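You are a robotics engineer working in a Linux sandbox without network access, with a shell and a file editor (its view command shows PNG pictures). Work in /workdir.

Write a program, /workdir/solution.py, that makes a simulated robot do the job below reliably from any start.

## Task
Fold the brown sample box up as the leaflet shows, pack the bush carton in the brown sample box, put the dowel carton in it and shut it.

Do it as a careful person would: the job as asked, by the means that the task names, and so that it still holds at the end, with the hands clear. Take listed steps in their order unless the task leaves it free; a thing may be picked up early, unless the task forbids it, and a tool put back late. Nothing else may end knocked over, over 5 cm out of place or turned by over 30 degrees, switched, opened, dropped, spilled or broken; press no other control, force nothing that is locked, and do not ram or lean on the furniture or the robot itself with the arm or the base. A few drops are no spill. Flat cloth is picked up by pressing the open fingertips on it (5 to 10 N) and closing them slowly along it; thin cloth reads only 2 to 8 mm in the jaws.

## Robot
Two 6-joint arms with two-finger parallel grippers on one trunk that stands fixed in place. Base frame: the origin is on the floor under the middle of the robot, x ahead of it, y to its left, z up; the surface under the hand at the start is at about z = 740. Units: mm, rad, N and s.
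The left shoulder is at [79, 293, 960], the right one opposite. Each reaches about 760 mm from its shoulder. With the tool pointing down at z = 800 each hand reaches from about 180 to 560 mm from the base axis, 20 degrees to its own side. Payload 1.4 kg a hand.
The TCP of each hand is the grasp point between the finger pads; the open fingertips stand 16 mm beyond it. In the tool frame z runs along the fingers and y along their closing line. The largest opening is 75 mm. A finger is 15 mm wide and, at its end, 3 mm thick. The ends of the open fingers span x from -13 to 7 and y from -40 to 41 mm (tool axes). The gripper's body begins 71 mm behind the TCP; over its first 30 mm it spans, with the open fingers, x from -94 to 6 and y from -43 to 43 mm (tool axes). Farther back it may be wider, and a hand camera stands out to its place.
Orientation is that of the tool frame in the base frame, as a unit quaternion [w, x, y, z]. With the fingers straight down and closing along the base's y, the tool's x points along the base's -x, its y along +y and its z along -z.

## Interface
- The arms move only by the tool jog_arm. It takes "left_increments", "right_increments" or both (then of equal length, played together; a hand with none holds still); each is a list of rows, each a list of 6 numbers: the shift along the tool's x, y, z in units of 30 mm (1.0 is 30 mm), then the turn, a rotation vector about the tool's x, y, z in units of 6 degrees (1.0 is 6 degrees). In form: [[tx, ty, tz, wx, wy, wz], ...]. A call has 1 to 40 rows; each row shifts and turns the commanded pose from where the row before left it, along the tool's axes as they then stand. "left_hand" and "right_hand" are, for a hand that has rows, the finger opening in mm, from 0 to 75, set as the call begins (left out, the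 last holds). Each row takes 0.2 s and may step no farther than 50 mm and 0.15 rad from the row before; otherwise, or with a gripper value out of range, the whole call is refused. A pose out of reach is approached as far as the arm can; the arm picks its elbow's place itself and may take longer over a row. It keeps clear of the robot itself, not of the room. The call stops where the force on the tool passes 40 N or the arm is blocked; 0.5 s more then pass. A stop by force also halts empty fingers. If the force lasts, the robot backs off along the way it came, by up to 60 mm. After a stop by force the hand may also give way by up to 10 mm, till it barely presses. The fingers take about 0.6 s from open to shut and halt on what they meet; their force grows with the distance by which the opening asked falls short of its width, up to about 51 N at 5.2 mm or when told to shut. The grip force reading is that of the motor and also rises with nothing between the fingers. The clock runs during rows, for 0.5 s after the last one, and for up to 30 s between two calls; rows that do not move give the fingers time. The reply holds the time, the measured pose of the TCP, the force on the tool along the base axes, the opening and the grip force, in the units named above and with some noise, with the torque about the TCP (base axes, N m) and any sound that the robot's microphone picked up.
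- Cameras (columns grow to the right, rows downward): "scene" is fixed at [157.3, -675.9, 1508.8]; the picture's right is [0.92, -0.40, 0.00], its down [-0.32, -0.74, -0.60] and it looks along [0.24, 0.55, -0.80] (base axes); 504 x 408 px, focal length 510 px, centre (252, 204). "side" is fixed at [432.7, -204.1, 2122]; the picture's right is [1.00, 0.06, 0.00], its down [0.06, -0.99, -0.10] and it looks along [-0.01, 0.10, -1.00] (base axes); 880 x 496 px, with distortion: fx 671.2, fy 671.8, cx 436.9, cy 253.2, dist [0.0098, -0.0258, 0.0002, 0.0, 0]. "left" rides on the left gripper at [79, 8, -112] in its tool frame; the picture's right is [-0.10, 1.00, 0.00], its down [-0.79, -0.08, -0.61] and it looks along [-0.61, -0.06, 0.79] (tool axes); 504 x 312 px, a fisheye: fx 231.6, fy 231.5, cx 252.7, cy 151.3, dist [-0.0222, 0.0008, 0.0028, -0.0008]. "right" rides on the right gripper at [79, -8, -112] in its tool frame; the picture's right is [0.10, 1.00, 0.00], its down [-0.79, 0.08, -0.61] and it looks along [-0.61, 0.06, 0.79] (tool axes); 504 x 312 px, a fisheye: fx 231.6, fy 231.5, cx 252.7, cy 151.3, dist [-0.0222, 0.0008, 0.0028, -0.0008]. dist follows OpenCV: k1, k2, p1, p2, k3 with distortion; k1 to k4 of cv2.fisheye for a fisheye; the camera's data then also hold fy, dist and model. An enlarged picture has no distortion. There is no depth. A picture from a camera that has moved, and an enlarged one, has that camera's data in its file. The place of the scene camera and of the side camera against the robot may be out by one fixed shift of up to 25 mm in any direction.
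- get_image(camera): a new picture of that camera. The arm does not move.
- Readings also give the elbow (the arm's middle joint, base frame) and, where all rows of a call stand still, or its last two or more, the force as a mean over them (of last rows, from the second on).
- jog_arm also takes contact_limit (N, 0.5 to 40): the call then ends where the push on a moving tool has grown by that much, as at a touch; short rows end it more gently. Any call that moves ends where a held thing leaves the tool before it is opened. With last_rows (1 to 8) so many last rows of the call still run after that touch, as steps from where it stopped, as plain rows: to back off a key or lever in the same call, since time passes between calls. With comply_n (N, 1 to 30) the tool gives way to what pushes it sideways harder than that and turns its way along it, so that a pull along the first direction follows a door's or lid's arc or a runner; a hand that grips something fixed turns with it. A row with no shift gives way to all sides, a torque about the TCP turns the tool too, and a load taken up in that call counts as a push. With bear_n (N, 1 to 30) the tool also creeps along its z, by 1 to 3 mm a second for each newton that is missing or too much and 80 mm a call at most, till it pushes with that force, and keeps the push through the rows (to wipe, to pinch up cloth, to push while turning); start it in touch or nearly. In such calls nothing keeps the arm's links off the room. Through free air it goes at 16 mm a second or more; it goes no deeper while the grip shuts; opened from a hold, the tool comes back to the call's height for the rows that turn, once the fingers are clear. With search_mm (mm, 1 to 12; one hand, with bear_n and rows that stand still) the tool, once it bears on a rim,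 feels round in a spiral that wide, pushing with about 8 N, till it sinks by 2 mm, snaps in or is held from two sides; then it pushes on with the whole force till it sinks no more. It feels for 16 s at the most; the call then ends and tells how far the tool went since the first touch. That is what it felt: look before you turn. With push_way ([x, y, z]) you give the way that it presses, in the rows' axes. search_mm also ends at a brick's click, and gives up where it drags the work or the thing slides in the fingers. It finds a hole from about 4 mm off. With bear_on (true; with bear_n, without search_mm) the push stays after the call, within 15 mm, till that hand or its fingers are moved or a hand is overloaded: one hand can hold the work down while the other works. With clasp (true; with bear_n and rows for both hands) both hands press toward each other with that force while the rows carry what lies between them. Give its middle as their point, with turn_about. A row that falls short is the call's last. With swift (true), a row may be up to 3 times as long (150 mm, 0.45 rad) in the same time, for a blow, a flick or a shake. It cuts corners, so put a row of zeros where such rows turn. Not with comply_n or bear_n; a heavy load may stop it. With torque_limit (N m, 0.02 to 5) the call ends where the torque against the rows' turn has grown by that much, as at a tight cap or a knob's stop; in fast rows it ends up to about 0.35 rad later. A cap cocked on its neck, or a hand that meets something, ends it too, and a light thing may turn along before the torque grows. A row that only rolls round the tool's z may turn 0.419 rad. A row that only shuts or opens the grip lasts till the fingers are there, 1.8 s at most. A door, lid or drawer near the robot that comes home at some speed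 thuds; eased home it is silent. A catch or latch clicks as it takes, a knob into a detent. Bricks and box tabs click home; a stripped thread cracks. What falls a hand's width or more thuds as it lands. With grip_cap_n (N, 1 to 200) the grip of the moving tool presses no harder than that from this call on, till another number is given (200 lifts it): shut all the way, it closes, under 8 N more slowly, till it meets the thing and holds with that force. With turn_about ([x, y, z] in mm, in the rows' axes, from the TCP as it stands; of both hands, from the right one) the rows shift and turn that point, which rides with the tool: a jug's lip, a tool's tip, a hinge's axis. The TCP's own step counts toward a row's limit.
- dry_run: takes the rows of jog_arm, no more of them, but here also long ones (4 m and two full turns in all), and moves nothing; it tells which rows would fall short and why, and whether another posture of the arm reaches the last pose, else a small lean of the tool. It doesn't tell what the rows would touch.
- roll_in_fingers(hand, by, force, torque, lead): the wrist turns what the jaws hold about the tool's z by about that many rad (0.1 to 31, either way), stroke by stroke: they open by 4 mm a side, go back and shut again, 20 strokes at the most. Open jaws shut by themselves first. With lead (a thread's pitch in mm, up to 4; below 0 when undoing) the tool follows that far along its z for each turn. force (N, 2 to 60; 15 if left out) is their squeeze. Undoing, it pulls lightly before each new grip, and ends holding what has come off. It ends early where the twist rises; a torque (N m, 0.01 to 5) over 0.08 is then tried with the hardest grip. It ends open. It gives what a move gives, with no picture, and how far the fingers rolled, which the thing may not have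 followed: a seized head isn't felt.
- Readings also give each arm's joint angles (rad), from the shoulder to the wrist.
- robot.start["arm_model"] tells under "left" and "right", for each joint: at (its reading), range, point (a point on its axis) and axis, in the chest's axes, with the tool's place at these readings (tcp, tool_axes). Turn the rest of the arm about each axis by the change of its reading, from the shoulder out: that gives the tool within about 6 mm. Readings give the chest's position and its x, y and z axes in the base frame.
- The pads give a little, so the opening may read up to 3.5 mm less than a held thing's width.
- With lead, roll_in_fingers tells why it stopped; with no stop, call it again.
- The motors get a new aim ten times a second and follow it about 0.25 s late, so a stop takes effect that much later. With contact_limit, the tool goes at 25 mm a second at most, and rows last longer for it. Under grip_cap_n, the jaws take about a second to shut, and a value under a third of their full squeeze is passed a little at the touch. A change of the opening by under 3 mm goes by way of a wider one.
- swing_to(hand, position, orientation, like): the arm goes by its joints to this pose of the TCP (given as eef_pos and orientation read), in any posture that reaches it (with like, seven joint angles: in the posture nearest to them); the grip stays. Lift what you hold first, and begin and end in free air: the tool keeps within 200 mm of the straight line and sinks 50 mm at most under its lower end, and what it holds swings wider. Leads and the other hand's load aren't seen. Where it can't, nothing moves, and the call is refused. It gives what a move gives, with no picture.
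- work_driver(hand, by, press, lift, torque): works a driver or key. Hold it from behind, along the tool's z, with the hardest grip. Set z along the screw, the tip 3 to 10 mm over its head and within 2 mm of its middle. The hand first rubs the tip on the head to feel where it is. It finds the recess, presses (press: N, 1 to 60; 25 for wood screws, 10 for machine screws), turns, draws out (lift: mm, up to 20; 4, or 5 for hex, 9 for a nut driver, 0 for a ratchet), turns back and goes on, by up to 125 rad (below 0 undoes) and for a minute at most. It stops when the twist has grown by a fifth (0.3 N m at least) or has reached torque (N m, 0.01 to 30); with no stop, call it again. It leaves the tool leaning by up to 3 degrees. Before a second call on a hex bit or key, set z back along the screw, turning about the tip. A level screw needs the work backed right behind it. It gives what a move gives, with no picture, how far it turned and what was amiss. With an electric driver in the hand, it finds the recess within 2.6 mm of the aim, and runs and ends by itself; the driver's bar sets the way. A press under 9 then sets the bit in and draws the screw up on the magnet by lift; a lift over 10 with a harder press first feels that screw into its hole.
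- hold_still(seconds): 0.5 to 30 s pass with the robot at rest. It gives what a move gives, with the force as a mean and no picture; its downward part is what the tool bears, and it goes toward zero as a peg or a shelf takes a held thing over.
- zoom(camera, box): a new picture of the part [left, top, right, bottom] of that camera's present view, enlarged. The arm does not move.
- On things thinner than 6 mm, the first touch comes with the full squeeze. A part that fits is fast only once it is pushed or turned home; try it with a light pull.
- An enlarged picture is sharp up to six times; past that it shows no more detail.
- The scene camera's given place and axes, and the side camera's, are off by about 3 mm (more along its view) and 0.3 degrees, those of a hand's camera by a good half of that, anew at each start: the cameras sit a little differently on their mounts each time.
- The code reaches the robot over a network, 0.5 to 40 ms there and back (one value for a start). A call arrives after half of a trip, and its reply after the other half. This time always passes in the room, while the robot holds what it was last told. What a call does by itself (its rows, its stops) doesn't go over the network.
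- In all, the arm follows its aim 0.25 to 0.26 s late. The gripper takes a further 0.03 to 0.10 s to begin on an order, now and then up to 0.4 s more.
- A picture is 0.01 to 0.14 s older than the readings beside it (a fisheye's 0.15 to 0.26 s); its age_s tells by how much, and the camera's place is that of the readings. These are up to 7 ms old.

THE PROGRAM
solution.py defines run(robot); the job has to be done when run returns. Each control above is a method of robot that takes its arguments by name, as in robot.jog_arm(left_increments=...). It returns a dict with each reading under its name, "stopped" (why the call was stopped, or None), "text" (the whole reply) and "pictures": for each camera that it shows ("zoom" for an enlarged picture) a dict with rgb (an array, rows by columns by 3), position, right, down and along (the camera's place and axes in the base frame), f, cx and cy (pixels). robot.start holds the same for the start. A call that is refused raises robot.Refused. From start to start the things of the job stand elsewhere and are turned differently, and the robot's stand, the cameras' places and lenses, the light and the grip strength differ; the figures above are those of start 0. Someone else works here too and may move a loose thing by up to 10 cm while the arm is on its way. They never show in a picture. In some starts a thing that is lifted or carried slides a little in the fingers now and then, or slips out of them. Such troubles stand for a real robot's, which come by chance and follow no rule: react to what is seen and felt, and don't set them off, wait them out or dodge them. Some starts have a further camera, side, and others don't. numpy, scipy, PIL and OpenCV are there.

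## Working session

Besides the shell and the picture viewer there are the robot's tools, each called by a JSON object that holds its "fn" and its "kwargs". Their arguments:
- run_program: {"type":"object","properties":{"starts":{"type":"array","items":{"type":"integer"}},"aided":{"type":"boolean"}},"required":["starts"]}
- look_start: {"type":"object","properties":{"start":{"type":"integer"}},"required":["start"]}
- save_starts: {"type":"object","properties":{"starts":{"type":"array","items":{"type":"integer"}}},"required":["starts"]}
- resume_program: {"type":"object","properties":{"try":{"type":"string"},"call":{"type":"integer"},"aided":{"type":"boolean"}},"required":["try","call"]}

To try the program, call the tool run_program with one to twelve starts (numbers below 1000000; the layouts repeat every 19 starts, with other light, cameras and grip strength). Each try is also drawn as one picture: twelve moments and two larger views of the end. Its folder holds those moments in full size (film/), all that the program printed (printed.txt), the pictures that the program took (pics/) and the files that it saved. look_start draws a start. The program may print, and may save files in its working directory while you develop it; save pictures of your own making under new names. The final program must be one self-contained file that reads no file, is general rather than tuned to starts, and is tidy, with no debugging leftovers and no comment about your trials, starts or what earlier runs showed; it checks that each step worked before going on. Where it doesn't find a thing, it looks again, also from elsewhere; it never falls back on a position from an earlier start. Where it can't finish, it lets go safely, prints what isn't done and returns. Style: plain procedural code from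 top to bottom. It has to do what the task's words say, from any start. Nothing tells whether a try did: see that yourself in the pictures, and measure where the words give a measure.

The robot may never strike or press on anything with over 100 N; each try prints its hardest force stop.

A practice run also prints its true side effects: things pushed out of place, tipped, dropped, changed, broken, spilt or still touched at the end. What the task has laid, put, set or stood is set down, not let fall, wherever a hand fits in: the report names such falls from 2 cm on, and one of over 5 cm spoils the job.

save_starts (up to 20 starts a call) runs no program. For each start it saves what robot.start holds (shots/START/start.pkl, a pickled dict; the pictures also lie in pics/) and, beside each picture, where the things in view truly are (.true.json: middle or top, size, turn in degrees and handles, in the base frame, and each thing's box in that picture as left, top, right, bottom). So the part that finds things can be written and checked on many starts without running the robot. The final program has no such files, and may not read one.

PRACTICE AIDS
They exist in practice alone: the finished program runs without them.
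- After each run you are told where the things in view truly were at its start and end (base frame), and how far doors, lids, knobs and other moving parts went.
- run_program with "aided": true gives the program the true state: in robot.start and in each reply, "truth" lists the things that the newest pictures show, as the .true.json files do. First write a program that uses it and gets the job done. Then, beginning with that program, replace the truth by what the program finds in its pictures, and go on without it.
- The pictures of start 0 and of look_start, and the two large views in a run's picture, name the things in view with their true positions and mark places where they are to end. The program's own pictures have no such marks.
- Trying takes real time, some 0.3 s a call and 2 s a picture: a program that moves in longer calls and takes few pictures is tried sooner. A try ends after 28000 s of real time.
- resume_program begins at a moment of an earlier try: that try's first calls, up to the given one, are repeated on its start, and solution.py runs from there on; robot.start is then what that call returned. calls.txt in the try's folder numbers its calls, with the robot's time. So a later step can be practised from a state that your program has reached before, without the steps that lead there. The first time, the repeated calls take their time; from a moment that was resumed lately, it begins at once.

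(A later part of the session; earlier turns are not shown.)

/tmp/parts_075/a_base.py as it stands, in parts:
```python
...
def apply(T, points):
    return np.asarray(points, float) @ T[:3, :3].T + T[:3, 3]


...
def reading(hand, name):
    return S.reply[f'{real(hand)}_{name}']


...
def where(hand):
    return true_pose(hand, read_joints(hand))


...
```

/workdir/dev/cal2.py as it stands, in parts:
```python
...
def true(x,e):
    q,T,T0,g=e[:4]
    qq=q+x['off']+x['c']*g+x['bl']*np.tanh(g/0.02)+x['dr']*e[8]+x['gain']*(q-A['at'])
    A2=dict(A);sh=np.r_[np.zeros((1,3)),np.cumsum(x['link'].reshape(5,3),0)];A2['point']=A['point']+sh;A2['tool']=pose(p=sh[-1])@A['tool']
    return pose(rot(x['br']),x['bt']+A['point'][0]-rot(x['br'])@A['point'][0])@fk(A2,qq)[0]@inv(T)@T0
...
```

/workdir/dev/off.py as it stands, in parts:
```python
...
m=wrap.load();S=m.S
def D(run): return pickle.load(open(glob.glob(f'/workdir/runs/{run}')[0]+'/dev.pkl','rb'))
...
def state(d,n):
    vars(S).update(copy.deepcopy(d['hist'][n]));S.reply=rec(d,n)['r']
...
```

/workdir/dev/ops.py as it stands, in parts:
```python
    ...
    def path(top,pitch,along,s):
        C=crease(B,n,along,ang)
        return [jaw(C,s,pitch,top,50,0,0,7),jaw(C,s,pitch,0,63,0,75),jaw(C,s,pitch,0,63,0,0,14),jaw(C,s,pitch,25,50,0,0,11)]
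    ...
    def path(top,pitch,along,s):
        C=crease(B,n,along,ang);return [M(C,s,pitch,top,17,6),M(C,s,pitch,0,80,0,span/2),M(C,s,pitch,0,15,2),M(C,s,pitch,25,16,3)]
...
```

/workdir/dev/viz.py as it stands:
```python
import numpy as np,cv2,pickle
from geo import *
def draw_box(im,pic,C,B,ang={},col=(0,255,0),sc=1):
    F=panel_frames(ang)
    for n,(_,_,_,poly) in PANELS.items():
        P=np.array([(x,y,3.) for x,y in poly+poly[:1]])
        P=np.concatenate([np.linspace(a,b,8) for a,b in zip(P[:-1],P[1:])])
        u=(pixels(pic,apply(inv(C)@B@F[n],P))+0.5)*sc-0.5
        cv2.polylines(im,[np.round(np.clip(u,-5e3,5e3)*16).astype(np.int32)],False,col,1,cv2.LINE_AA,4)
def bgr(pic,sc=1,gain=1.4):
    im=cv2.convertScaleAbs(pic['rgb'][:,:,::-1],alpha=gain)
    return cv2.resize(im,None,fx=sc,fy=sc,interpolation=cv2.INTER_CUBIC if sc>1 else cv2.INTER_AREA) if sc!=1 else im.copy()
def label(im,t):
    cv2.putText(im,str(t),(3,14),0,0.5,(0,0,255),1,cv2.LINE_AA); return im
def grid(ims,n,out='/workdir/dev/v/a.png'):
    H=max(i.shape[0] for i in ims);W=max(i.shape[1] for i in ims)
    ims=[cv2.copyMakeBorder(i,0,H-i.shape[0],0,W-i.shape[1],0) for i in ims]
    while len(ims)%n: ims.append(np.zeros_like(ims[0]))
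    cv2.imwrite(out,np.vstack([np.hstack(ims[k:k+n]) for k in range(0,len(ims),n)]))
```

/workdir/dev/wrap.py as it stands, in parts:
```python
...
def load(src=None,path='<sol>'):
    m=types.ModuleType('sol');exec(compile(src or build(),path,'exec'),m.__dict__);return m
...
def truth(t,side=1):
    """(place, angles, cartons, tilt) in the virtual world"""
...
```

```bash
cd /workdir; sed -n 13,24p runs/077_start23/calls.txt; cat runs/077_start23/notes.txt; cd dev; cat > /tmp/ct.py <<'E'
import sys; sys.path.insert(0,'/workdir/dev')
from off import *
d=D(sys.argv[1]);a,b=int(sys.argv[2]),int(sys.argv[3])
for l in d['log']:
    if a<=l['n']<=b and l['n'] in d['hist']:
        state(d,l['n']);c=wrap.truth(l['r'].get('truth'),S.side)[2]
        h='left';T=m.where(h)
        print(l['n'],[f for f in l['stack'] if f not in('move','play','wait','attempt')][-2:],m.apply(T,m.TIP).round(),m.apply(S.goal[h][0],m.TIP).round(),'w',round(m.reading(h,'width')),np.round(m.reading(h,'force')),{k:v[:4].round().astype(int).tolist() for k,v in c.items()})
E
python3 /tmp/ct.py 077_start23 13 24; sed -n 1,40p off.py
```

```text
13 12.4 s jog_arm
14 15.0 s jog_arm
15 15.0 s get_image
16 16.3 s jog_arm
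17 18.5 s jog_arm
18 21.8 s jog_arm
19 22.7 s jog_arm
20 23.7 s jog_arm
21 25.4 s jog_arm
22 26.2 s jog_arm
23 28.5 s jog_arm
24 28.5 s get_image
15 t15 carton bush l True [620 110  10] [ 2.2 -1.   1.3]
24 t28 carton bush l True [467 166   9] [ 1.7  3.  -0. ]
13 ['rest', 'travel'] [348. 165. 886.] [349. 164. 886.] w 75 [-1.  0. -1.] {'bush': [618, 111, 9, 748], 'dowel': [452, 284, -49, 748]}
14 ['see_carton', 'travel'] [623. 113. 818.] [624. 114. 816.] w 75 [ 1. -0. -0.] {'bush': [618, 111, 9, 748], 'dowel': [452, 284, -49, 748]}
15 ['see_carton', 'snap'] [623. 113. 818.] [624. 114. 816.] w 75 [ 1. -0. -0.] {'bush': [618, 111, 9, 748], 'dowel': [452, 284, -49, 748]}
16 ['slide', 'travel'] [618. 111. 804.] [620. 110. 811.] w 0 [ 3. -1. -1.] {'bush': [618, 111, 9, 748], 'dowel': [452, 284, -49, 748]}
17 ['draw_nearer', 'slide'] [617. 111. 761.] [620. 110. 756.] w 0 [ 2. -1.  6.] {'bush': [618, 111, 9, 748], 'dowel': [452, 284, -49, 748]}
18 ['draw_nearer', 'slide'] [464. 164. 759.] [458. 165. 756.] w 0 [ 4. -2.  5.] {'bush': [466, 163, 9, 748], 'dowel': [452, 284, -49, 748]}
19 ['draw_nearer', 'slide'] [464. 163. 759.] [458. 165. 756.] w 0 [ 2. -1.  6.] {'bush': [466, 163, 9, 748], 'dowel': [452, 284, -49, 748]}
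20 ['draw_nearer', 'slide'] [464. 163. 759.] [458. 165. 756.] w 0 [ 2. -1.  6.] {'bush': [466, 163, 9, 748], 'dowel': [452, 284, -49, 748]}
21 ['draw_nearer', 'slide'] [456. 166. 823.] [458. 165. 826.] w 0 [-1.  0. -2.] {'bush': [465, 163, 9, 748], 'dowel': [452, 284, -49, 748]}
22 ['rest', 'travel'] [456. 166. 823.] [458. 165. 826.] w 0 [-0.  0. -1.] {'bush': [465, 163, 9, 748], 'dowel': [452, 284, -49, 748]}
23 ['see_carton', 'travel'] [457. 164. 816.] [458. 165. 815.] w 75 [-2.  1.  0.] {'bush': [465, 163, 9, 748], 'dowel': [452, 284, -49, 748]}
24 ['see_carton', 'snap'] [457. 164. 816.] [458. 165. 815.] w 75 [-2.  1.  0.] {'bush': [465, 163, 9, 748], 'dowel': [452, 284, -49, 748]}
"""offline: rebuild views from a logged run"""
import wrap,pickle,glob,numpy as np,copy,time,cv2
from viz import grid,label,bgr
m=wrap.load();S=m.S
def D(run): return pickle.load(open(glob.glob(f'/workdir/runs/{run}')[0]+'/dev.pkl','rb'))
class R:
    def __init__(s,e): s.e=e
    def get_image(s,camera): return {'pictures':{camera:s.e['pic']}}
def rec(d,n): return [l for l in d['log'] if l['n']<=n and 'left_eef_pos' in l['r']][-1]
def state(d,n):
    vars(S).update(copy.deepcopy(d['hist'][n]));S.reply=rec(d,n)['r']
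def view(d,e,fresh=True):
    if fresh: state(d,e['n']-1)
    S.reply=rec(d,e['n'])['r'];S.robot=R(e)
    return m.snap(m.real(e['cam']))
def overlay(v,M,ang,sc=1,tag=''):
    im=bgr(v.lens,sc,170/max(np.percentile(v.lens['rgb'],90),60));F=m.panel_frames(ang)
    for n,(p,_) in m.RIMS.items():
        u=(m.pixels(v,m.apply(M@F[n],p+(0,0,1.5)))+.5)*sc-.5
        cv2.polylines(im,[np.round(np.clip(u,-3e3,3e3)*16).astype('i4')],True,(0,255,0),1,cv2.LINE_AA,4)
    return label(im,tag)
```

```bash
cd /workdir; cat > solution.py <<'E'
def run(robot):
    s=robot.start
    print(s['left_eef_pos'],s['left_orientation'],s['left_force'],s['left_width'])
    print([(e['name'],e.get('centre'),e.get('yaw')) for e in s.get('truth',[]) if 'carton' in e['name']])
E
cd dev; cat > /tmp/q.py <<'E'
import sys; sys.path.insert(0,'/workdir/dev')
from off import *
d=D('077_start23')
for l in d['log']:
    if l['n'] in (14,16,17): print(l['n'],l['r']['left_eef_pos'],l['r']['left_orientation'],l['r']['left_force'])
E
python3 /tmp/q.py
```

```text
14 [617.0, 113.6, 827.7] [0.239, 0.141, 0.96, -0.034] [0.6, -0.4, -0.5]
16 [611.8, 111.2, 813.7] [0.234, 0.144, 0.961, -0.034] [3.2, -1.2, -0.9]
17 [610.6, 111.4, 770.8] [0.235, 0.146, 0.96, -0.034] [2.3, -1.4, 6.2]
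```

{"fn": "resume_program", "kwargs": {"try": "076_start23", "call": 17, "aided": true}}

```text
start 23: the program ran to its end; ended at 19 s after 0 calls; force stops 0; side effects: none; picture: runs/078_start23/film.png
truly, at the start (base frame, mm): brown sample box middle [424.0, -219.0, 741.0], turned -177.0 degrees; bush carton middle [618.0, 111.0, 748.0], turned 9.0 degrees; brown sample box inside top [424.0, -221.0, 743.0], turned -177.0 degrees; dowel carton middle [452.0, 284.0, 748.0], turned -49.0 degrees; brown sample box inner wall middle [417.0, -54.0, 741.0], turned to -0.0 degrees (shut 90.0, open 0.0); brown sample box right lid wing middle [325.0, -431.0, 741.0], turned to 0.0 degrees (shut 90.0, open 0.0); brown sample box wall top middle [418.0, -84.0, 741.0], turned to -0.0 degrees (shut 90.0, open 0.0); brown sample box right front ear middle [301.0, -122.0, 741.0], turned to -0.0 degrees (shut 90.0, open 0.0); brown sample box right back ear middle [310.0, -327.0, 741.0], turned to 0.0 degrees (shut 90.0, open 0.0); brown sample box front wall middle [419.0, -115.0, 741.0], turned to -0.0 degrees (shut 90.0, open 0.0); brown sample box lid flap middle [437.0, -517.0, 741.0], turned to 0.0 degrees (shut 90.0, open 0.0); brown sample box lid middle [433.0, -423.0, 741.0], turned to 0.0 degrees (shut 90.0, open 0.0); brown sample box back wall middle [429.0, -324.0, 741.0], turned to -0.0 degrees (shut 90.0, open 0.0); brown sample box left front ear middle [538.0, -112.0, 741.0], turned to -0.0 degrees (shut 90.0, open 0.0); brown sample box right side middle [305.0, -225.0, 741.0], turned to -0.0 degrees (shut 90.0, open 0.0); brown sample box left lid wing middle [541.0, -421.0, 741.0], turned to 0.0 degrees (shut 90.0, open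 0.0)
truly, at the end (base frame, mm): brown sample box middle [424.0, -219.0, 741.0], turned -177.0 degrees; bush carton middle [663.0, 87.0, 748.0], turned 5.0 degrees; brown sample box inside top [424.0, -221.0, 743.0], turned -177.0 degrees; dowel carton middle [452.0, 284.0, 748.0], turned -49.0 degrees; shim carton middle [805.0, 150.0, 762.0], turned -92.0 degrees; shim carton middle [805.0, 208.0, 762.0], turned -90.0 degrees; brown sample box left front ear middle [538.0, -112.0, 741.0], turned to -0.0 degrees (shut 90.0, open 0.0); brown sample box inner wall middle [417.0, -54.0, 741.0], turned to -0.0 degrees (shut 90.0, open 0.0); brown sample box right back ear middle [310.0, -327.0, 741.0], turned to 0.0 degrees (shut 90.0, open 0.0); shim carton middle [805.0, 266.0, 762.0], turned -88.0 degrees; brown sample box right lid wing middle [325.0, -431.0, 741.0], turned to 0.0 degrees (shut 90.0, open 0.0); brown sample box wall top middle [418.0, -84.0, 741.0], turned to -0.0 degrees (shut 90.0, open 0.0); brown sample box right side middle [305.0, -225.0, 741.0], turned to -0.0 degrees (shut 90.0, open 0.0); brown sample box back wall middle [429.0, -324.0, 741.0], turned to -0.0 degrees (shut 90.0, open 0.0); shim carton middle [805.0, 324.0, 762.0], turned -91.0 degrees; brown sample box lid middle [433.0, -423.0, 741.0], turned to 0.0 degrees (shut 90.0, open 0.0)
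truly, parts that move: brown sample box inner wall turns from 90 (shut) to 0 (open) degrees: -0 at the start, -0 to -0 on the way, -0 at the end; brown sample box right lid wing turns from 90 (shut) to 0 (open) degrees: 0 at the start, 0 to 0 on the way, 0 at the end; brown sample box wall top turns from 90 (shut) to 0 (open) degrees: -0 at the start, -0 to -0 on the way, -0 at the end; brown sample box right front ear turns from 90 (shut) to 0 (open) degrees: -0 at the start, -0 to -0 on the way, -0 at the end; brown sample box right back ear turns from 90 (shut) to 0 (open) degrees: 0 at the start, 0 to 0 on the way, 0 at the end; brown sample box front wall turns from 90 (shut) to 0 (open) degrees: -0 at the start, -0 to -0 on the way, -0 at the end; brown sample box lid flap turns from 90 (shut) to 0 (open) degrees: 0 at the start, 0 to 0 on the way, 0 at the end; brown sample box lid turns from 90 (shut) to 0 (open) degrees: 0 at the start, 0 to 0 on the way, 0 at the end
[600.1, 113.9, 754.8] [0.215, 0.144, 0.965, -0.031] [5.6, -1.5, 1.3] 0.0
[('bush carton', [663.0, 87.0, 748.0], 5.0), ('dowel carton', [452.0, 284.0, 748.0], -49.0), ('shim carton', [805.0, 150.0, 762.0], -92.0), ('shim carton', [805.0, 208.0, 762.0], -90.0), ('shim carton', [805.0, 266.0, 762.0], -88.0), ('shim carton', [805.0, 324.0, 762.0], -91.0)]
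```

{"fn": "resume_program", "kwargs": {"try": "076_start23", "call": 16, "aided": true}}

```text
start 23: the program ran to its end; ended at 17 s after 0 calls; force stops 0; side effects: none; picture: runs/079_start23/film.png
truly, at the start (base frame, mm): brown sample box middle [424.0, -219.0, 741.0], turned -177.0 degrees; bush carton middle [618.0, 111.0, 748.0], turned 9.0 degrees; brown sample box inside top [424.0, -221.0, 743.0], turned -177.0 degrees; dowel carton middle [452.0, 284.0, 748.0], turned -49.0 degrees; brown sample box inner wall middle [417.0, -54.0, 741.0], turned to -0.0 degrees (shut 90.0, open 0.0); brown sample box right lid wing middle [325.0, -431.0, 741.0], turned to 0.0 degrees (shut 90.0, open 0.0); brown sample box wall top middle [418.0, -84.0, 741.0], turned to -0.0 degrees (shut 90.0, open 0.0); brown sample box right front ear middle [301.0, -122.0, 741.0], turned to -0.0 degrees (shut 90.0, open 0.0); brown sample box right back ear middle [310.0, -327.0, 741.0], turned to 0.0 degrees (shut 90.0, open 0.0); brown sample box front wall middle [419.0, -115.0, 741.0], turned to -0.0 degrees (shut 90.0, open 0.0); brown sample box lid flap middle [437.0, -517.0, 741.0], turned to 0.0 degrees (shut 90.0, open 0.0); brown sample box lid middle [433.0, -423.0, 741.0], turned to 0.0 degrees (shut 90.0, open 0.0); brown sample box back wall middle [429.0, -324.0, 741.0], turned to -0.0 degrees (shut 90.0, open 0.0); brown sample box left front ear middle [538.0, -112.0, 741.0], turned to -0.0 degrees (shut 90.0, open 0.0); brown sample box right side middle [305.0, -225.0, 741.0], turned to -0.0 degrees (shut 90.0, open 0.0); brown sample box left lid wing middle [541.0, -421.0, 741.0], turned to 0.0 degrees (shut 90.0, open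 0.0)
truly, at the end (base frame, mm): brown sample box middle [424.0, -219.0, 741.0], turned -177.0 degrees; bush carton middle [618.0, 111.0, 748.0], turned 9.0 degrees; brown sample box inside top [424.0, -221.0, 743.0], turned -177.0 degrees; dowel carton middle [452.0, 284.0, 748.0], turned -49.0 degrees; shim carton middle [805.0, 150.0, 762.0], turned -92.0 degrees; shim carton middle [805.0, 208.0, 762.0], turned -90.0 degrees; brown sample box left front ear middle [538.0, -112.0, 741.0], turned to -0.0 degrees (shut 90.0, open 0.0); brown sample box right back ear middle [310.0, -327.0, 741.0], turned to 0.0 degrees (shut 90.0, open 0.0); shim carton middle [805.0, 266.0, 762.0], turned -88.0 degrees; brown sample box right lid wing middle [325.0, -431.0, 741.0], turned to 0.0 degrees (shut 90.0, open 0.0); brown sample box inner wall middle [417.0, -54.0, 741.0], turned to -0.0 degrees (shut 90.0, open 0.0); brown sample box wall top middle [418.0, -84.0, 741.0], turned to -0.0 degrees (shut 90.0, open 0.0); brown sample box right side middle [305.0, -225.0, 741.0], turned to -0.0 degrees (shut 90.0, open 0.0); brown sample box back wall middle [429.0, -324.0, 741.0], turned to -0.0 degrees (shut 90.0, open 0.0); shim carton middle [805.0, 324.0, 762.0], turned -91.0 degrees; brown sample box lid middle [433.0, -423.0, 741.0], turned to 0.0 degrees (shut 90.0, open 0.0)
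truly, parts that move: brown sample box inner wall turns from 90 (shut) to 0 (open) degrees: -0 at the start, -0 to -0 on the way, -0 at the end; brown sample box right lid wing turns from 90 (shut) to 0 (open) degrees: 0 at the start, 0 to 0 on the way, 0 at the end; brown sample box wall top turns from 90 (shut) to 0 (open) degrees: -0 at the start, -0 to -0 on the way, -0 at the end; brown sample box right front ear turns from 90 (shut) to 0 (open) degrees: -0 at the start, -0 to -0 on the way, -0 at the end; brown sample box right back ear turns from 90 (shut) to 0 (open) degrees: 0 at the start, 0 to 0 on the way, 0 at the end; brown sample box front wall turns from 90 (shut) to 0 (open) degrees: -0 at the start, -0 to -0 on the way, -0 at the end; brown sample box lid flap turns from 90 (shut) to 0 (open) degrees: 0 at the start, 0 to 0 on the way, 0 at the end; brown sample box lid turns from 90 (shut) to 0 (open) degrees: 0 at the start, 0 to 0 on the way, 0 at the end
[610.8, 111.6, 815.5] [0.236, 0.142, 0.961, -0.037] [1.4, -0.5, -0.8] 0.0
[('bush carton', [618.0, 111.0, 748.0], 9.0), ('dowel carton', [452.0, 284.0, 748.0], -49.0), ('shim carton', [805.0, 150.0, 762.0], -92.0), ('shim carton', [805.0, 208.0, 762.0], -90.0), ('shim carton', [805.0, 266.0, 762.0], -88.0), ('shim carton', [805.0, 324.0, 762.0], -91.0)]
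```

```bash
cd /workdir/dev; cat > um.py <<'E'
"""unexplained moves of cartons / box, and slips"""
import sys
from off import *
import os
for f in sorted(sum([glob.glob(f'/workdir/runs/{g}') for g in sys.argv[1:]],[])):
    if not os.path.exists(f+'/dev.pkl'): continue
    d=pickle.load(open(f+'/dev.pkl','rb'));last={};lp=None
    for l in d['log']:
        h=d['hist'].get(l['n'])
        if not h or not l['r'].get('truth'): continue
        p,ang,c,tilt=wrap.truth(l['r']['truth'],1)
        st=[x for x in l['stack'] if x not in('move','play','wait','attempt','travel')][-2:]
        held=(d['hist'].get(l['n']-1) or h).get('held',{})
        for k,v in c.items():
            if k in last and np.linalg.norm((v-last[k])[:2])>12 and k not in held.values() and 'slide' not in st[-1:] and 'tuck_lid' not in l['stack']:
                print(f[-12:],l['n'],st,k,last[k][:4].round(),'->',v[:4].round())
            elif k in last and 'slide' in st[-1:] and np.linalg.norm((v-last[k])[:2])>12: print('   ',f[-12:],l['n'],st,k,last[k][:4].round(),'->',v[:4].round())
            last[k]=v
        if p is not None:
            if lp is not None and np.linalg.norm((p-lp)[:2])>22 and st[-1] not in('slide','carry'): print(f[-12:],l['n'],st,'BOX',lp.round(),'->',p.round())
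            lp=p
E
python3 um.py '06[5-9]_*' '07[0-5]_*' | grep -v '^    ' | cut -c1-170
```

```text
/065_start15 18 ['park_cartons', 'move_carton'] bush [399. 165.  53. 768.] -> [286.  19.  90. 785.]
/065_start15 28 ['park_cartons', 'move_carton'] bush [288.  16.  89. 766.] -> [ 312. -438.    0.  789.]
/065_start15 46 ['park_cartons', 'move_carton'] dowel [471. 180. -25. 769.] -> [284.  22. -89. 785.]
/065_start15 56 ['park_cartons', 'move_carton'] dowel [288.  19. -89. 767.] -> [ 423. -441.  180.  786.]
/065_start15 137 ['raise_panel', 'bend'] BOX [350.  26.   0.] -> [324.  26. 359.]
/065_start15 138 ['raise_panel', 'bend'] BOX [324.  26. 359.] -> [355.  25. 358.]
/065_start15 213 ['raise_panel', 'bend'] BOX [384.  24.   6.] -> [407.  28.   7.]
/065_start15 633 ['raise_panel', 'bend'] BOX [385.  30.   3.] -> [383.   7.   2.]
/065_start15 643 ['raise_panel', 'bend'] BOX [383.   4.   2.] -> [381. -21.   1.]
/065_start15 666 ['raise_panel', 'bend'] BOX [381.  13.   3.] -> [379. -11.   2.]
s/065_start2 18 ['park_cartons', 'move_carton'] dowel [509. 176.  87. 766.] -> [308. 253.   0. 786.]
s/065_start2 142 ['raise_panel', 'bend'] BOX [327. -37. 184.] -> [302. -39. 185.]
s/065_start2 143 ['raise_panel', 'bend'] BOX [302. -39. 185.] -> [327. -34. 185.]
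s/065_start2 207 ['raise_panel', 'bend'] BOX [389. -21. 174.] -> [417. -25. 174.]
s/065_start7 18 ['park_cartons', 'move_carton'] dowel [429. 225. 137. 771.] -> [310. 247. 179. 790.]
s/065_start7 35 ['park_cartons', 'move_carton'] bush [448. 136. 159. 769.] -> [422. 248. 179. 789.]
s/065_start7 139 ['raise_panel', 'bend'] BOX [343. -43. 179.] -> [318. -43. 180.]
s/065_start7 140 ['raise_panel', 'bend'] BOX [318. -43. 180.] -> [342. -43. 181.]
s/065_start7 203 ['raise_panel', 'bend'] BOX [389. -23. 175.] -> [415. -28. 174.]
s/065_start9 18 ['park_cartons', 'move_carton'] bush [433. 226. -28. 772.] -> [308. 247.   0. 791.]
s/065_start9 93 ['raise_panel', 'bend'] BOX [346. -43. 176.] -> [319. -42. 177.]
s/065_start9 94 ['raise_panel', 'bend'] BOX [319. -42. 177.] -> [351. -42. 177.]
s/065_start9 176 ['raise_panel', 'bend'] BOX [384. -24. 175.] -> [407. -31. 172.]
s/065_start9 577 ['raise_panel', 'bend'] BOX [380.  -3. 177.] -> [378.  20. 178.]
s/065_start9 610 ['raise_panel', 'bend'] BOX [379. -22. 178.] -> [378.   2. 178.]
s/065_start9 643 ['raise_panel', 'bend'] BOX [381. -22. 177.] -> [378.   1. 178.]
s/066_start3 15 ['move_carton', 'pick'] dowel [439. 100. -34. 748.] -> [510.  91. -33. 748.]
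s/066_start6 15 ['move_carton', 'pick'] dowel [ 517.  302. -172.  748.] -> [457. 368. 173. 748.]
s/066_start6 140 ['raise_panel', 'bend'] BOX [342. -40. 177.] -> [317. -41. 179.]
s/066_start6 141 ['raise_panel', 'bend'] BOX [317. -41. 179.] -> [345. -40. 180.]
s/066_start6 205 ['raise_panel', 'bend'] BOX [385. -25. 176.] -> [407. -28. 175.]
s/066_start6 750 ['swing_lid', 'pinch_front'] bush [406. -27. -93. 751.] -> [405. -44. -92. 751.]
s/066_start6 750 ['swing_lid', 'pinch_front'] dowel [340. -22.  87. 751.] -> [339. -39.  88. 751.]
s/066_start6 751 ['swing_lid', 'pinch_front'] bush [405. -44. -92. 751.] -> [406. -62. -92. 751.]
s/066_start6 751 ['swing_lid', 'pinch_front'] dowel [339. -39.  88. 751.] -> [340. -57.  88. 751.]
s/066_start8 85 ['raise_panel', 'bend'] BOX [339. -37. 184.] -> [311. -38. 185.]
s/066_start8 86 ['raise_panel', 'bend'] BOX [311. -38. 185.] -> [342. -31. 185.]
s/066_start8 148 ['raise_panel', 'bend'] BOX [385. -22. 175.] -> [407. -26. 174.]
/070_start10 105 ['raise_panel', 'bend'] BOX [342. -43. 180.] -> [319. -43. 180.]
/070_start10 160 ['raise_panel', 'bend'] BOX [394. -25. 175.] -> [419. -29. 175.]
/070_start10 341 ['roll_front', 'lift_off'] BOX [377. -28. 177.] -> [379. -54. 179.]
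/070_start11 101 ['raise_panel', 'bend'] BOX [337. -48. 178.] -> [310. -47. 179.]
/070_start11 102 ['raise_panel', 'bend'] BOX [310. -47. 179.] -> [335. -46. 180.]
/070_start11 173 ['raise_panel', 'bend'] BOX [384. -21. 175.] -> [408. -24. 175.]
/070_start11 333 ['roll_front', 'lift_off'] BOX [368. -24. 177.] -> [370. -46. 179.]
/070_start12 184 ['raise_panel', 'bend'] BOX [387. -25. 176.] -> [412. -28. 175.]
/070_start12 860 ['shut_box', 'tuck_lid'] BOX [371. -20. 176.] -> [370.   2. 176.]
/070_start15 129 ['raise_panel', 'bend'] BOX [350.  26.   0.] -> [326.  27. 359.]
/070_start15 130 ['raise_panel', 'bend'] BOX [326.  27. 359.] -> [350.  26. 357.]
/071_start14 120 ['raise_panel', 'bend'] BOX [340. -47. 184.] -> [315. -48. 185.]
/071_start14 224 ['raise_panel', 'bend'] BOX [391. -28. 176.] -> [417. -31. 175.]
/071_start15 15 ['move_carton', 'pick'] bush [401. 164.  53. 748.] -> [381. 214.  62. 748.]
/071_start16 124 ['raise_panel', 'bend'] BOX [344. -48. 180.] -> [316. -50. 181.]
/071_start16 125 ['raise_panel', 'bend'] BOX [316. -50. 181.] -> [340. -50. 182.]
s/074_start0 106 ['raise_panel', 'bend'] BOX [337. -45. 180.] -> [313. -44. 180.]
s/074_start0 107 ['raise_panel', 'bend'] BOX [313. -44. 180.] -> [337. -52. 182.]
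s/074_start0 177 ['raise_panel', 'bend'] BOX [402. -29. 174.] -> [425. -34. 173.]
s/074_start0 729 ['retreat', 'fingers'] bush [413. -17. -93. 751.] -> [415.  46. -92. 751.]
s/074_start0 729 ['retreat', 'fingers'] dowel [344. -12. -93. 751.] -> [347.  49. -92. 751.]
s/074_start0 729 ['retreat', 'fingers'] BOX [379. -17. 177.] -> [381.  47. 178.]
s/074_start0 824 ['shut_box', 'retreat'] bush [420.  65. -94. 751.] -> [416.  96. -95. 751.]
s/074_start0 824 ['shut_box', 'retreat'] dowel [351.  70. -94. 751.] -> [348. 102. -94. 751.]
s/074_start0 824 ['shut_box', 'retreat'] BOX [386.  69. 176.] -> [383. 103. 176.]
s/074_start0 828 ['shut_box', 'see_box'] bush [416.  96. -95. 751.] -> [419. 178. -93. 751.]
s/074_start0 828 ['shut_box', 'see_box'] dowel [348. 102. -94. 751.] -> [349. 186. -92. 751.]
s/074_start0 828 ['shut_box', 'see_box'] BOX [383. 103. 176.] -> [383. 188. 178.]
s/074_start0 830 ['overlook', 'rest'] bush [419. 178. -93. 751.] -> [ 395.  268. -113.  751.]
s/074_start0 830 ['overlook', 'rest'] dowel [349. 186. -92. 751.] -> [ 332.  299. -112.  751.]
s/074_start0 830 ['overlook', 'rest'] BOX [383. 188. 178.] -> [366. 291. 158.]
s/074_start0 847 ['overlook', 'rest'] bush [ 395.  276. -110.  751.] -> [ 347.  385. -114.  755.]
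s/074_start0 847 ['overlook', 'rest'] dowel [ 330.  303. -109.  751.] -> [ 283.  415. -112.  748.]
s/074_start0 847 ['overlook', 'rest'] BOX [365. 298. 161.] -> [316. 407. 158.]
s/074_start0 864 ['overlook', 'rest'] bush [ 347.  382. -113.  751.] -> [ 339.  462. -110.  714.]
s/074_start0 864 ['overlook', 'rest'] BOX [316. 407. 158.] -> [307. 449. 163.]
s/074_start0 865 ['see_box', 'overlook'] bush [ 339.  462. -110.  714.] -> [ 254.  465. -109.    8.]
s/074_start1 209 ['raise_panel', 'bend'] BOX [390. -21. 176.] -> [414. -24. 176.]
/074_start15 132 ['raise_panel', 'bend'] BOX [351.  27.   1.] -> [327.  27. 359.]
/074_start15 133 ['raise_panel', 'bend'] BOX [327.  27. 359.] -> [350.  25. 359.]
/074_start15 203 ['raise_panel', 'bend'] BOX [388.  25.   5.] -> [414.  28.   5.]
/074_start17 177 ['raise_panel', 'bend'] BOX [340. -46. 180.] -> [314. -48. 181.]
/074_start17 178 ['raise_panel', 'bend'] BOX [314. -48. 181.] -> [342. -51. 183.]
/074_start17 246 ['raise_panel', 'bend'] BOX [404. -20. 174.] -> [431. -23. 174.]
/074_start17 247 ['raise_panel', 'bend'] BOX [431. -23. 174.] -> [461.  -9. 169.]
/074_start17 548 ['raise_panel', 'bend'] BOX [355. -20. 172.] -> [375. -33. 177.]
/074_start18 143 ['raise_panel', 'bend'] BOX [336. -48. 181.] -> [311. -47. 181.]
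/074_start18 198 ['raise_panel', 'bend'] BOX [387. -24. 176.] -> [410. -28. 176.]
/074_start18 829 ['shut_box', 'retreat'] bush [416.  -3. -95. 751.] -> [411.  23. -95. 751.]
/074_start18 829 ['shut_box', 'retreat'] dowel [346.   5.  85. 751.] -> [341.  32.  85. 751.]
/074_start18 829 ['shut_box', 'retreat'] BOX [381.  -2. 175.] -> [376.  25. 175.]
/074_start18 835 ['tuck_lid', 'swing_lid'] BOX [376.  25. 175.] -> [406. 139. 178.]
/074_start18 838 ['tuck_lid', 'swing_lid'] BOX [407. 135. 179.] -> [405. 169. 177.]
/074_start18 841 ['shut_box', 'retreat'] bush [441. 173. -93. 751.] -> [440. 201. -93. 751.]
/074_start18 841 ['shut_box', 'retreat'] dowel [370. 177.  87. 751.] -> [370. 206.  86. 751.]
/074_start18 841 ['shut_box', 'retreat'] BOX [405. 172. 178.] -> [405. 201. 177.]
/074_start18 847 ['carry', 'rest'] bush [440. 201. -93. 751.] -> [ 427.  210. -103.  751.]
/074_start18 847 ['carry', 'rest'] dowel [369. 207.  86. 751.] -> [359. 228.  76. 751.]
/074_start18 848 ['bring_to', 'carry'] bush [ 427.  210. -103.  751.] -> [347. 351. -95. 735.]
/074_start18 848 ['bring_to', 'carry'] dowel [359. 228.  76. 751.] -> [277. 358.  85. 733.]
/074_start18 849 ['bring_to', 'carry'] bush [347. 351. -95. 735.] -> [ 271.  453. -157.   23.]
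/074_start18 849 ['bring_to', 'carry'] dowel [277. 358.  85. 733.] -> [232. 476. -44.   8.]
s/074_start2 189 ['raise_panel', 'bend'] BOX [400. -25. 173.] -> [427. -29. 173.]
s/074_start2 375 ['retreat', 'fingers'] BOX [367. -39. 178.] -> [368. -72. 180.]
s/074_start2 376 ['fold_front', 'retreat'] BOX [368. -72. 180.] -> [ 396. -105.  171.]
s/074_start3 109 ['raise_panel', 'bend'] BOX [345. -45. 180.] -> [318. -44. 180.]
s/074_start3 110 ['raise_panel', 'bend'] BOX [318. -44. 180.] -> [340. -43. 180.]
s/074_start3 182 ['raise_panel', 'bend'] BOX [389. -20. 176.] -> [415. -24. 175.]
s/074_start3 777 ['tuck_lid', 'stand_behind'] BOX [379.  10. 178.] -> [381. -13. 176.]
s/074_start3 786 ['retreat', 'fingers'] bush [415. -33. -95. 751.] -> [419.  14. -93. 751.]
s/074_start3 786 ['retreat', 'fingers'] dowel [347. -27. -95. 751.] -> [351.  15. -93. 751.]
s/074_start3 786 ['retreat', 'fingers'] BOX [382. -32. 176.] -> [386.  14. 176.]
s/074_start3 794 ['tuck_lid', 'swing_lid'] BOX [386.  14. 176.] -> [386.  43. 177.]
s/074_start3 797 ['shut_box', 'tuck_lid'] BOX [386.  43. 177.] -> [392.  81. 176.]
s/074_start3 835 ['bring_to', 'carry'] bush [425.  85. -98. 751.] -> [431. 102. -99. 751.]
s/074_start3 835 ['bring_to', 'carry'] dowel [357.  92. -98. 751.] -> [363. 111. -99. 751.]
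s/074_start3 837 ['bring_to', 'carry'] bush [ 430.  104. -102.  751.] -> [ 493.  202. -123.  751.]
s/074_start3 837 ['bring_to', 'carry'] dowel [ 363.  117. -102.  751.] -> [ 435.  237. -123.  751.]
s/074_start3 838 ['carry', 'fingers'] bush [ 493.  202. -123.  751.] -> [ 504.  211. -120.  751.]
s/074_start3 861 ['bring_to', 'carry'] bush [ 510.  213. -118.  751.] -> [429. 198. -95. 751.]
s/074_start3 861 ['bring_to', 'carry'] dowel [ 449.  244. -118.  751.] -> [361. 202. -95. 751.]
s/074_start3 871 ['bring_to', 'carry'] bush [430. 198. -95. 751.] -> [415. 169. -93. 751.]
s/074_start3 871 ['bring_to', 'carry'] dowel [361. 202. -95. 751.] -> [346. 171. -93. 751.]
s/074_start5 192 ['raise_panel', 'bend'] BOX [389. -27. 175.] -> [413. -31. 175.]
s/074_start5 714 ['pick', 'see_carton'] dowel [316. 245. 180. 748.] -> [259. 241. 180. 748.]
s/074_start5 751 ['shut_box', 'retreat'] bush [416. -27. -94. 751.] -> [416. -11. -94. 751.]
s/074_start5 751 ['shut_box', 'retreat'] dowel [348. -21.  86. 751.] -> [348.  -5.  86. 751.]
s/074_start5 752 ['retreat', 'fingers'] bush [416. -11. -94. 751.] -> [421.  13. -93. 751.]
s/074_start5 752 ['retreat', 'fingers'] dowel [348.  -5.  86. 751.] -> [353.  19.  87. 751.]
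s/074_start5 752 ['retreat', 'fingers'] BOX [382.  -9. 176.] -> [387.  17. 177.]
s/074_start5 757 ['shut_box', 'tuck_lid'] BOX [389.  21. 177.] -> [399.  92. 177.]
s/074_start5 760 ['shut_box', 'retreat'] bush [433.  89. -93. 751.] -> [435. 110. -93. 751.]
s/074_start5 760 ['shut_box', 'retreat'] dowel [364.  94.  88. 751.] -> [366. 116.  87. 751.]
s/074_start5 762 ['shut_box', 'see_box'] bush [435. 110. -93. 751.] -> [436.  59. -94. 751.]
s/074_start5 762 ['shut_box', 'see_box'] dowel [366. 116.  87. 751.] -> [367.  66.  87. 751.]
s/074_start5 762 ['shut_box', 'see_box'] BOX [401. 114. 177.] -> [402.  64. 176.]
s/074_start5 764 ['overlook', 'rest'] bush [436.  59. -94. 751.] -> [359. 260. -87. 751.]
s/074_start5 764 ['overlook', 'rest'] dowel [367.  66.  87. 751.] -> [290. 259.  93. 751.]
s/074_start5 764 ['overlook', 'rest'] BOX [402.  64. 176.] -> [324. 260. 183.]
s/074_start5 783 ['shut_box', 'tuck_lid'] BOX [319. 261. 186.] -> [318. 296. 198.]
s/074_start5 798 ['shut_box', 'tuck_lid'] BOX [309. 315. 199.] -> [314. 347. 191.]
s/074_start5 799 ['shut_box', 'tuck_lid'] BOX [314. 347. 191.] -> [364. 350. 180.]
s/074_start5 803 ['see_box', 'rest'] bush [468. 387.  67.  47.] -> [559. 533. -15.   8.]
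s/074_start5 803 ['see_box', 'rest'] dowel [383. 394. -92.  43.] -> [354. 576. 164.   8.]
s/075_start0 93 ['raise_panel', 'bend'] BOX [338. -46. 180.] -> [314. -45. 180.]
s/075_start0 94 ['raise_panel', 'bend'] BOX [314. -45. 180.] -> [337. -50. 182.]
s/075_start0 162 ['raise_panel', 'bend'] BOX [397. -24. 176.] -> [423. -28. 175.]
s/075_start0 674 ['pick', 'see_carton'] bush [469. 247.   1. 748.] -> [515. 274.   1. 748.]
/075_start18 140 ['raise_panel', 'bend'] BOX [341. -44. 180.] -> [315. -43. 181.]
/075_start18 195 ['raise_panel', 'bend'] BOX [387. -22. 176.] -> [411. -24. 176.]
s/075_start3 158 ['raise_panel', 'bend'] BOX [324. -40. 180.] -> [297. -38. 180.]
s/075_start3 238 ['raise_panel', 'bend'] BOX [388. -18. 176.] -> [411. -21. 176.]
s/075_start5 112 ['raise_panel', 'bend'] BOX [345. -54. 176.] -> [321. -51. 177.]
s/075_start5 167 ['raise_panel', 'bend'] BOX [388. -28. 176.] -> [413. -32. 175.]
```

```bash
cd /workdir/dev; cat > sl.py <<'E'
"""carton in the fingers: offset from the hand per call"""
import sys,os
from off import *
for f in sorted(sum([glob.glob(f'/workdir/runs/{g}') for g in sys.argv[1:]],[])):
    if not os.path.exists(f+'/dev.pkl'): continue
    d=pickle.load(open(f+'/dev.pkl','rb'));first={};out=[];n=0
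    for l in d['log']:
        h=d['hist'].get(l['n'])
        if not h or not l['r'].get('truth') or 'held' not in h or l['name']!='jog_arm': continue
        for hand,name in h['held'].items():
            if not name: first.pop(hand,None);continue
            state(d,l['n']);c=wrap.truth(l['r']['truth'],S.side)[2].get(name)
            if c is None: continue
            o=m.apply(m.inv(m.where(hand)),(c[0],c[1],c[3]))
            if hand not in first: first[hand]=o;n+=1
            if np.linalg.norm(o-first[hand])>4.5 or c[4]>6: out.append((l['n'],name,(o-first[hand]).round().astype(int).tolist(),c[4]))
    print(f[-11:],n,'carries',out[:4])
E
python3 sl.py '07[0-5]_*' | cut -c1-200
python3 - <<'E'
import json,glob,numpy as np
for i in range(19):
    seen={}
    for f in glob.glob(f'/workdir/shots/{i}/pics/*.true.json'):
        d=json.load(open(f));d=d if isinstance(d,list) else d['things']
        for e in d:
            if not e['name'].startswith('brown'): seen[e['name']+(str(round(e['centre'][1])) if 'shim' in e['name'] else '')]=e
    print(i,{k.split()[0]:(e.get('centre') or e.get('top'))[:2]+[e.get('yaw')] for k,e in seen.items() if 'shim' not in k and ('carton' in k or 'leaf' in k)})
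print([(k,e.get('size')) for k,e in seen.items()])
E
```

```text
070_start10 2 carries [(741, 'bush', [1, 4, 2], np.float64(1.0)), (753, 'dowel', [2, 4, 2], np.float64(1.0)), (755, 'dowel', [2, 4, 1], np.float64(0.0)), (756, 'dowel', [3, 4, 0], np.float64(0.0))]
070_start11 4 carries [(701, 'bush', [3, 3, 3], np.float64(0.0)), (703, 'bush', [4, 5, 4], np.float64(0.0)), (704, 'bush', [5, 2, 2], np.float64(0.0)), (715, 'dowel', [5, 1, 3], np.float64(0.0))]
070_start12 4 carries [(810, 'bush', [0, 8, 2], np.float64(0.0)), (812, 'bush', [0, 9, 2], np.float64(0.0)), (813, 'bush', [1, 7, 1], np.float64(0.0)), (824, 'dowel', [0, 6, 3], np.float64(0.0))]
070_start15 12 carries [(19, 'bush', [4, -2, 1], np.float64(0.0)), (28, 'bush', [-10, -2, -2], np.float64(1.0)), (29, 'bush', [-9, -3, -2], np.float64(1.0)), (46, 'dowel', [5, -2, 3], np.float64(1.0))
071_start13 4 carries [(968, 'dowel', [3, 2, 3], np.float64(0.0)), (969, 'dowel', [5, 2, 2], np.float64(0.0))]
071_start14 1 carries []
071_start15 1 carries [(27, 'bush', [3, -3, 3], np.float64(1.0)), (28, 'bush', [4, -2, 2], np.float64(1.0))]
071_start16 4 carries [(1000, 'dowel', [3, 2, 4], np.float64(0.0)), (1001, 'dowel', [4, 1, 3], np.float64(0.0))]
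072_start14 0 carries []
073_start14 0 carries []
/074_start0 3 carries [(676, 'bush', [1, 5, 3], np.float64(0.0)), (678, 'bush', [1, 6, 3], np.float64(0.0)), (679, 'bush', [3, 6, 2], np.float64(0.0)), (691, 'dowel', [2, 5, 3], np.float64(1.0))]
/074_start1 4 carries [(715, 'bush', [2, 5, 2], np.float64(0.0)), (716, 'bush', [3, 3, 0], np.float64(0.0)), (730, 'dowel', [2, 3, 2], np.float64(0.0)), (731, 'dowel', [4, 3, 1], np.float64(0.0))]
074_start15 6 carries [(29, 'bush', [-7, -4, -2], np.float64(1.0)), (30, 'bush', [-8, -5, -2], np.float64(1.0)), (48, 'dowel', [5, -2, 1], np.float64(1.0)), (49, 'dowel', [5, -4, 0], np.float64(0.0))]
074_start17 4 carries [(795, 'bush', [-5, 8, 1], np.float64(1.0)), (797, 'bush', [-5, 9, 2], np.float64(1.0)), (798, 'bush', [-3, 8, 1], np.float64(0.0)), (810, 'dowel', [-3, 8, 3], np.float64(1.0))]
074_start18 4 carries [(19, 'dowel', [3, -4, -2], np.float64(0.0)), (20, 'dowel', [2, -4, -3], np.float64(1.0)), (775, 'bush', [-1, 5, 3], np.float64(0.0)), (777, 'bush', [-1, 6, 3], np.float64(0.0))]
/074_start2 3 carries [(710, 'bush', [5, -1, 4], np.float64(0.0)), (712, 'bush', [5, 1, 3], np.float64(0.0)), (713, 'bush', [5, -1, 3], np.float64(0.0)), (725, 'dowel', [4, -3, 4], np.float64(1.0))]
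/074_start3 4 carries [(746, 'bush', [4, 3, 1], np.float64(0.0)), (758, 'dowel', [3, 3, 7], np.float64(1.0)), (760, 'dowel', [3, 4, 7], np.float64(1.0)), (761, 'dowel', [5, 4, 6], np.float64(0.0))]
/074_start5 4 carries [(19, 'dowel', [-4, -2, -2], np.float64(1.0)), (20, 'dowel', [-4, -2, -3], np.float64(0.0)), (705, 'bush', [-2, 6, 1], np.float64(0.0)), (707, 'bush', [-3, 8, 1], np.float64(0.0)
/075_start0 3 carries [(689, 'bush', [2, 5, 3], np.float64(1.0)), (691, 'bush', [2, 6, 3], np.float64(0.0)), (692, 'bush', [3, 6, 2], np.float64(0.0)), (704, 'dowel', [3, 5, 3], np.float64(1.0))]
075_start18 4 carries [(19, 'dowel', [3, -4, -2], np.float64(0.0)), (20, 'dowel', [3, -4, -3], np.float64(1.0)), (38, 'bush', [3, -4, 1], np.float64(0.0)), (643, 'bush', [0, 5, 2], np.float64(0.0))]
/075_start3 5 carries [(19, 'dowel', [-1, -4, -2], np.float64(0.0)), (20, 'dowel', [0, -5, -2], np.float64(1.0)), (677, 'bush', [-1, -2, 25], np.float64(0.0)), (678, 'bush', [1, -1, 60], np.float64(0.
/075_start5 4 carries [(19, 'dowel', [-4, -4, -1], np.float64(4.0)), (20, 'dowel', [-4, -3, -1], np.float64(4.0)), (572, 'bush', [-1, 7, 2], np.float64(0.0)), (574, 'bush', [-1, 7, 2], np.float64(0.0)
0 {'bush': [468.0, 199.0, 18.0], 'dowel': [366.0, 298.0, -1.0]}
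1 {'bush': [623.0, 146.0, -106.0], 'dowel': [435.0, 76.0, -172.0]}
2 {'bush': [613.0, 251.0, -139.0], 'dowel': [513.0, 175.0, 87.0]}
3 {'bush': [612.0, 173.0, -75.0], 'dowel': [439.0, 100.0, -34.0]}
4 {'bush': [618.0, 111.0, 9.0], 'dowel': [452.0, 284.0, -49.0]}
5 {'bush': [588.0, 42.0, -2.0], 'dowel': [428.0, -23.0, -98.0]}
6 {'bush': [542.0, 210.0, 35.0], 'dowel': [517.0, 302.0, -172.0]}
7 {'bush': [687.0, 46.0, 159.0], 'dowel': [431.0, 225.0, 137.0], 'box': [666.0, -266.0, -85.0]}
8 {'bush': [461.0, 337.0, 80.0], 'dowel': [468.0, 195.0, -1.0]}
9 {'bush': [435.0, 225.0, -29.0], 'dowel': [587.0, 306.0, -99.0]}
10 {'bush': [472.0, 281.0, -159.0], 'dowel': [574.0, 402.0, -167.0]}
11 {'bush': [516.0, 273.0, 172.0], 'dowel': [452.0, 110.0, 70.0], 'box': [669.0, -179.0, -91.0]}
12 {'bush': [572.0, 167.0, 171.0], 'dowel': [322.0, 197.0, -34.0]}
13 {'bush': [451.0, 91.0, 111.0], 'dowel': [587.0, 146.0, -130.0]}
14 {'bush': [638.0, 313.0, -8.0], 'dowel': [485.0, 258.0, 49.0]}
15 {'bush': [401.0, 164.0, 53.0], 'dowel': [608.0, 138.0, -26.0]}
16 {'bush': [443.0, 118.0, -102.0], 'dowel': [605.0, 48.0, 36.0]}
17 {'bush': [570.0, 213.0, -19.0], 'dowel': [610.0, 92.0, -178.0]}
18 {'bush': [609.0, 148.0, -31.0], 'dowel': [449.0, 108.0, 160.0]}
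[('bush carton', [85.0, 48.0, 17.0]), ('dowel carton', [75.0, 46.0, 17.0])]
```

```bash
cd /workdir/dev; python3 /tmp/ct.py 075_start3 674 692 | cut -c1-175; grep -n carton ../runs/075_start3/notes.txt | tail -6
```

```text
674 ['see_carton', 'snap'] [419. 249. 815.] [420. 250. 815.] w 75 [-4.  0. -0.] {'bush': [421, 250, 0, 748], 'dowel': [313, 251, 0, 748]}
675 ['put_in', 'pick'] [419. 251. 741.] [418. 251. 742.] w 75 [ 0. -1.  1.] {'bush': [421, 250, 0, 748], 'dowel': [313, 251, 0, 748]}
676 ['put_in', 'pick'] [417. 251. 741.] [418. 251. 744.] w 48 [ 0. -0.  0.] {'bush': [419, 251, 0, 749], 'dowel': [313, 251, 0, 748]}
677 ['put_in', 'pick'] [416. 252. 765.] [418. 251. 770.] w 48 [ 4. -1. -3.] {'bush': [419, 250, 0, 748], 'dowel': [313, 251, 0, 748]}
678 ['pack', 'put_in'] [418. 251. 800.] [418. 251. 800.] w 39 [1. 0. 2.] {'bush': [419, 250, 0, 748], 'dowel': [313, 251, 0, 748]}
679 ['pack', 'put_in'] [415. 251. 819.] [418. 251. 824.] w 39 [-0. -0. -1.] {'bush': [419, 250, 0, 748], 'dowel': [313, 251, 0, 748]}
680 ['put_in', 'travel'] [412.  31. 840.] [413.  30. 840.] w 39 [-3.  2.  0.] {'bush': [419, 250, 0, 748], 'dowel': [313, 251, 0, 748]}
681 ['put_in', 'travel'] [410. -14. 820.] [410. -13. 820.] w 39 [-6.  6. -1.] {'bush': [419, 250, 0, 748], 'dowel': [313, 251, 0, 748]}
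682 ['survey', 'travel'] [292. 199. 983.] [290. 200. 984.] w 75 [ 3. -2.  2.] {'bush': [419, 250, 0, 748], 'dowel': [313, 251, 0, 748]}
683 ['survey', 'snap'] [292. 199. 983.] [290. 200. 984.] w 75 [ 3. -2.  2.] {'bush': [419, 250, 0, 748], 'dowel': [313, 251, 0, 748]}
684 ['survey', 'snap'] [292. 199. 983.] [290. 200. 984.] w 75 [ 3. -2.  2.] {'bush': [419, 250, 0, 748], 'dowel': [313, 251, 0, 748]}
685 ['rest', 'travel'] [292. 199. 983.] [290. 200. 984.] w 75 [ 1. -1.  1.] {'bush': [419, 250, 0, 748], 'dowel': [313, 251, 0, 748]}
686 ['see_carton', 'travel'] [416. 251. 817.] [418. 252. 815.] w 75 [-2.  1.  0.] {'bush': [419, 250, 0, 748], 'dowel': [313, 251, 0, 748]}
687 ['see_carton', 'snap'] [416. 251. 817.] [418. 252. 815.] w 75 [-2.  1.  0.] {'bush': [419, 250, 0, 748], 'dowel': [313, 251, 0, 748]}
688 ['put_in', 'pick'] [418. 252. 740.] [418. 251. 742.] w 75 [ 2. -0.  1.] {'bush': [419, 250, 0, 748], 'dowel': [313, 251, 0, 748]}
689 ['put_in', 'pick'] [418. 251. 741.] [418. 251. 743.] w 48 [-1. -1. -1.] {'bush': [419, 250, 0, 749], 'dowel': [313, 251, 0, 748]}
690 ['put_in', 'pick'] [416. 251. 764.] [418. 251. 770.] w 48 [ 0. -0. -2.] {'bush': [418, 250, 0, 771], 'dowel': [313, 251, 0, 748]}
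691 ['pack', 'put_in'] [417. 252. 818.] [418. 251. 824.] w 48 [-4.  0. -2.] {'bush': [419, 250, 0, 824], 'dowel': [313, 251, 0, 748]}
692 ['put_in', 'travel'] [411.  30. 836.] [413.  30. 840.] w 48 [-2.  0. -2.] {'bush': [414, 31, -93, 842], 'dowel': [313, 251, 0, 748]}
3:34 t43 carton bush l True [473 199 105] [-1.3 -1.8 -0.2]
55:674 t1183 carton bush l True [418 251 179] [-2.9  1.5 -0.7]
56:687 t1202 carton bush l True [418 251   0] [-1.3  0.9  0.4]
58:699 t1218 carton bush l True [408 -14 266] [-2.2 -2.9  0.3]
59:702 t1224 carton dowel l True [312 252 180] [-0.7  1.1  0.3]
61:714 t1240 carton dowel l True [338  -9 446] [-2.9 -4.6 -0.9]
```

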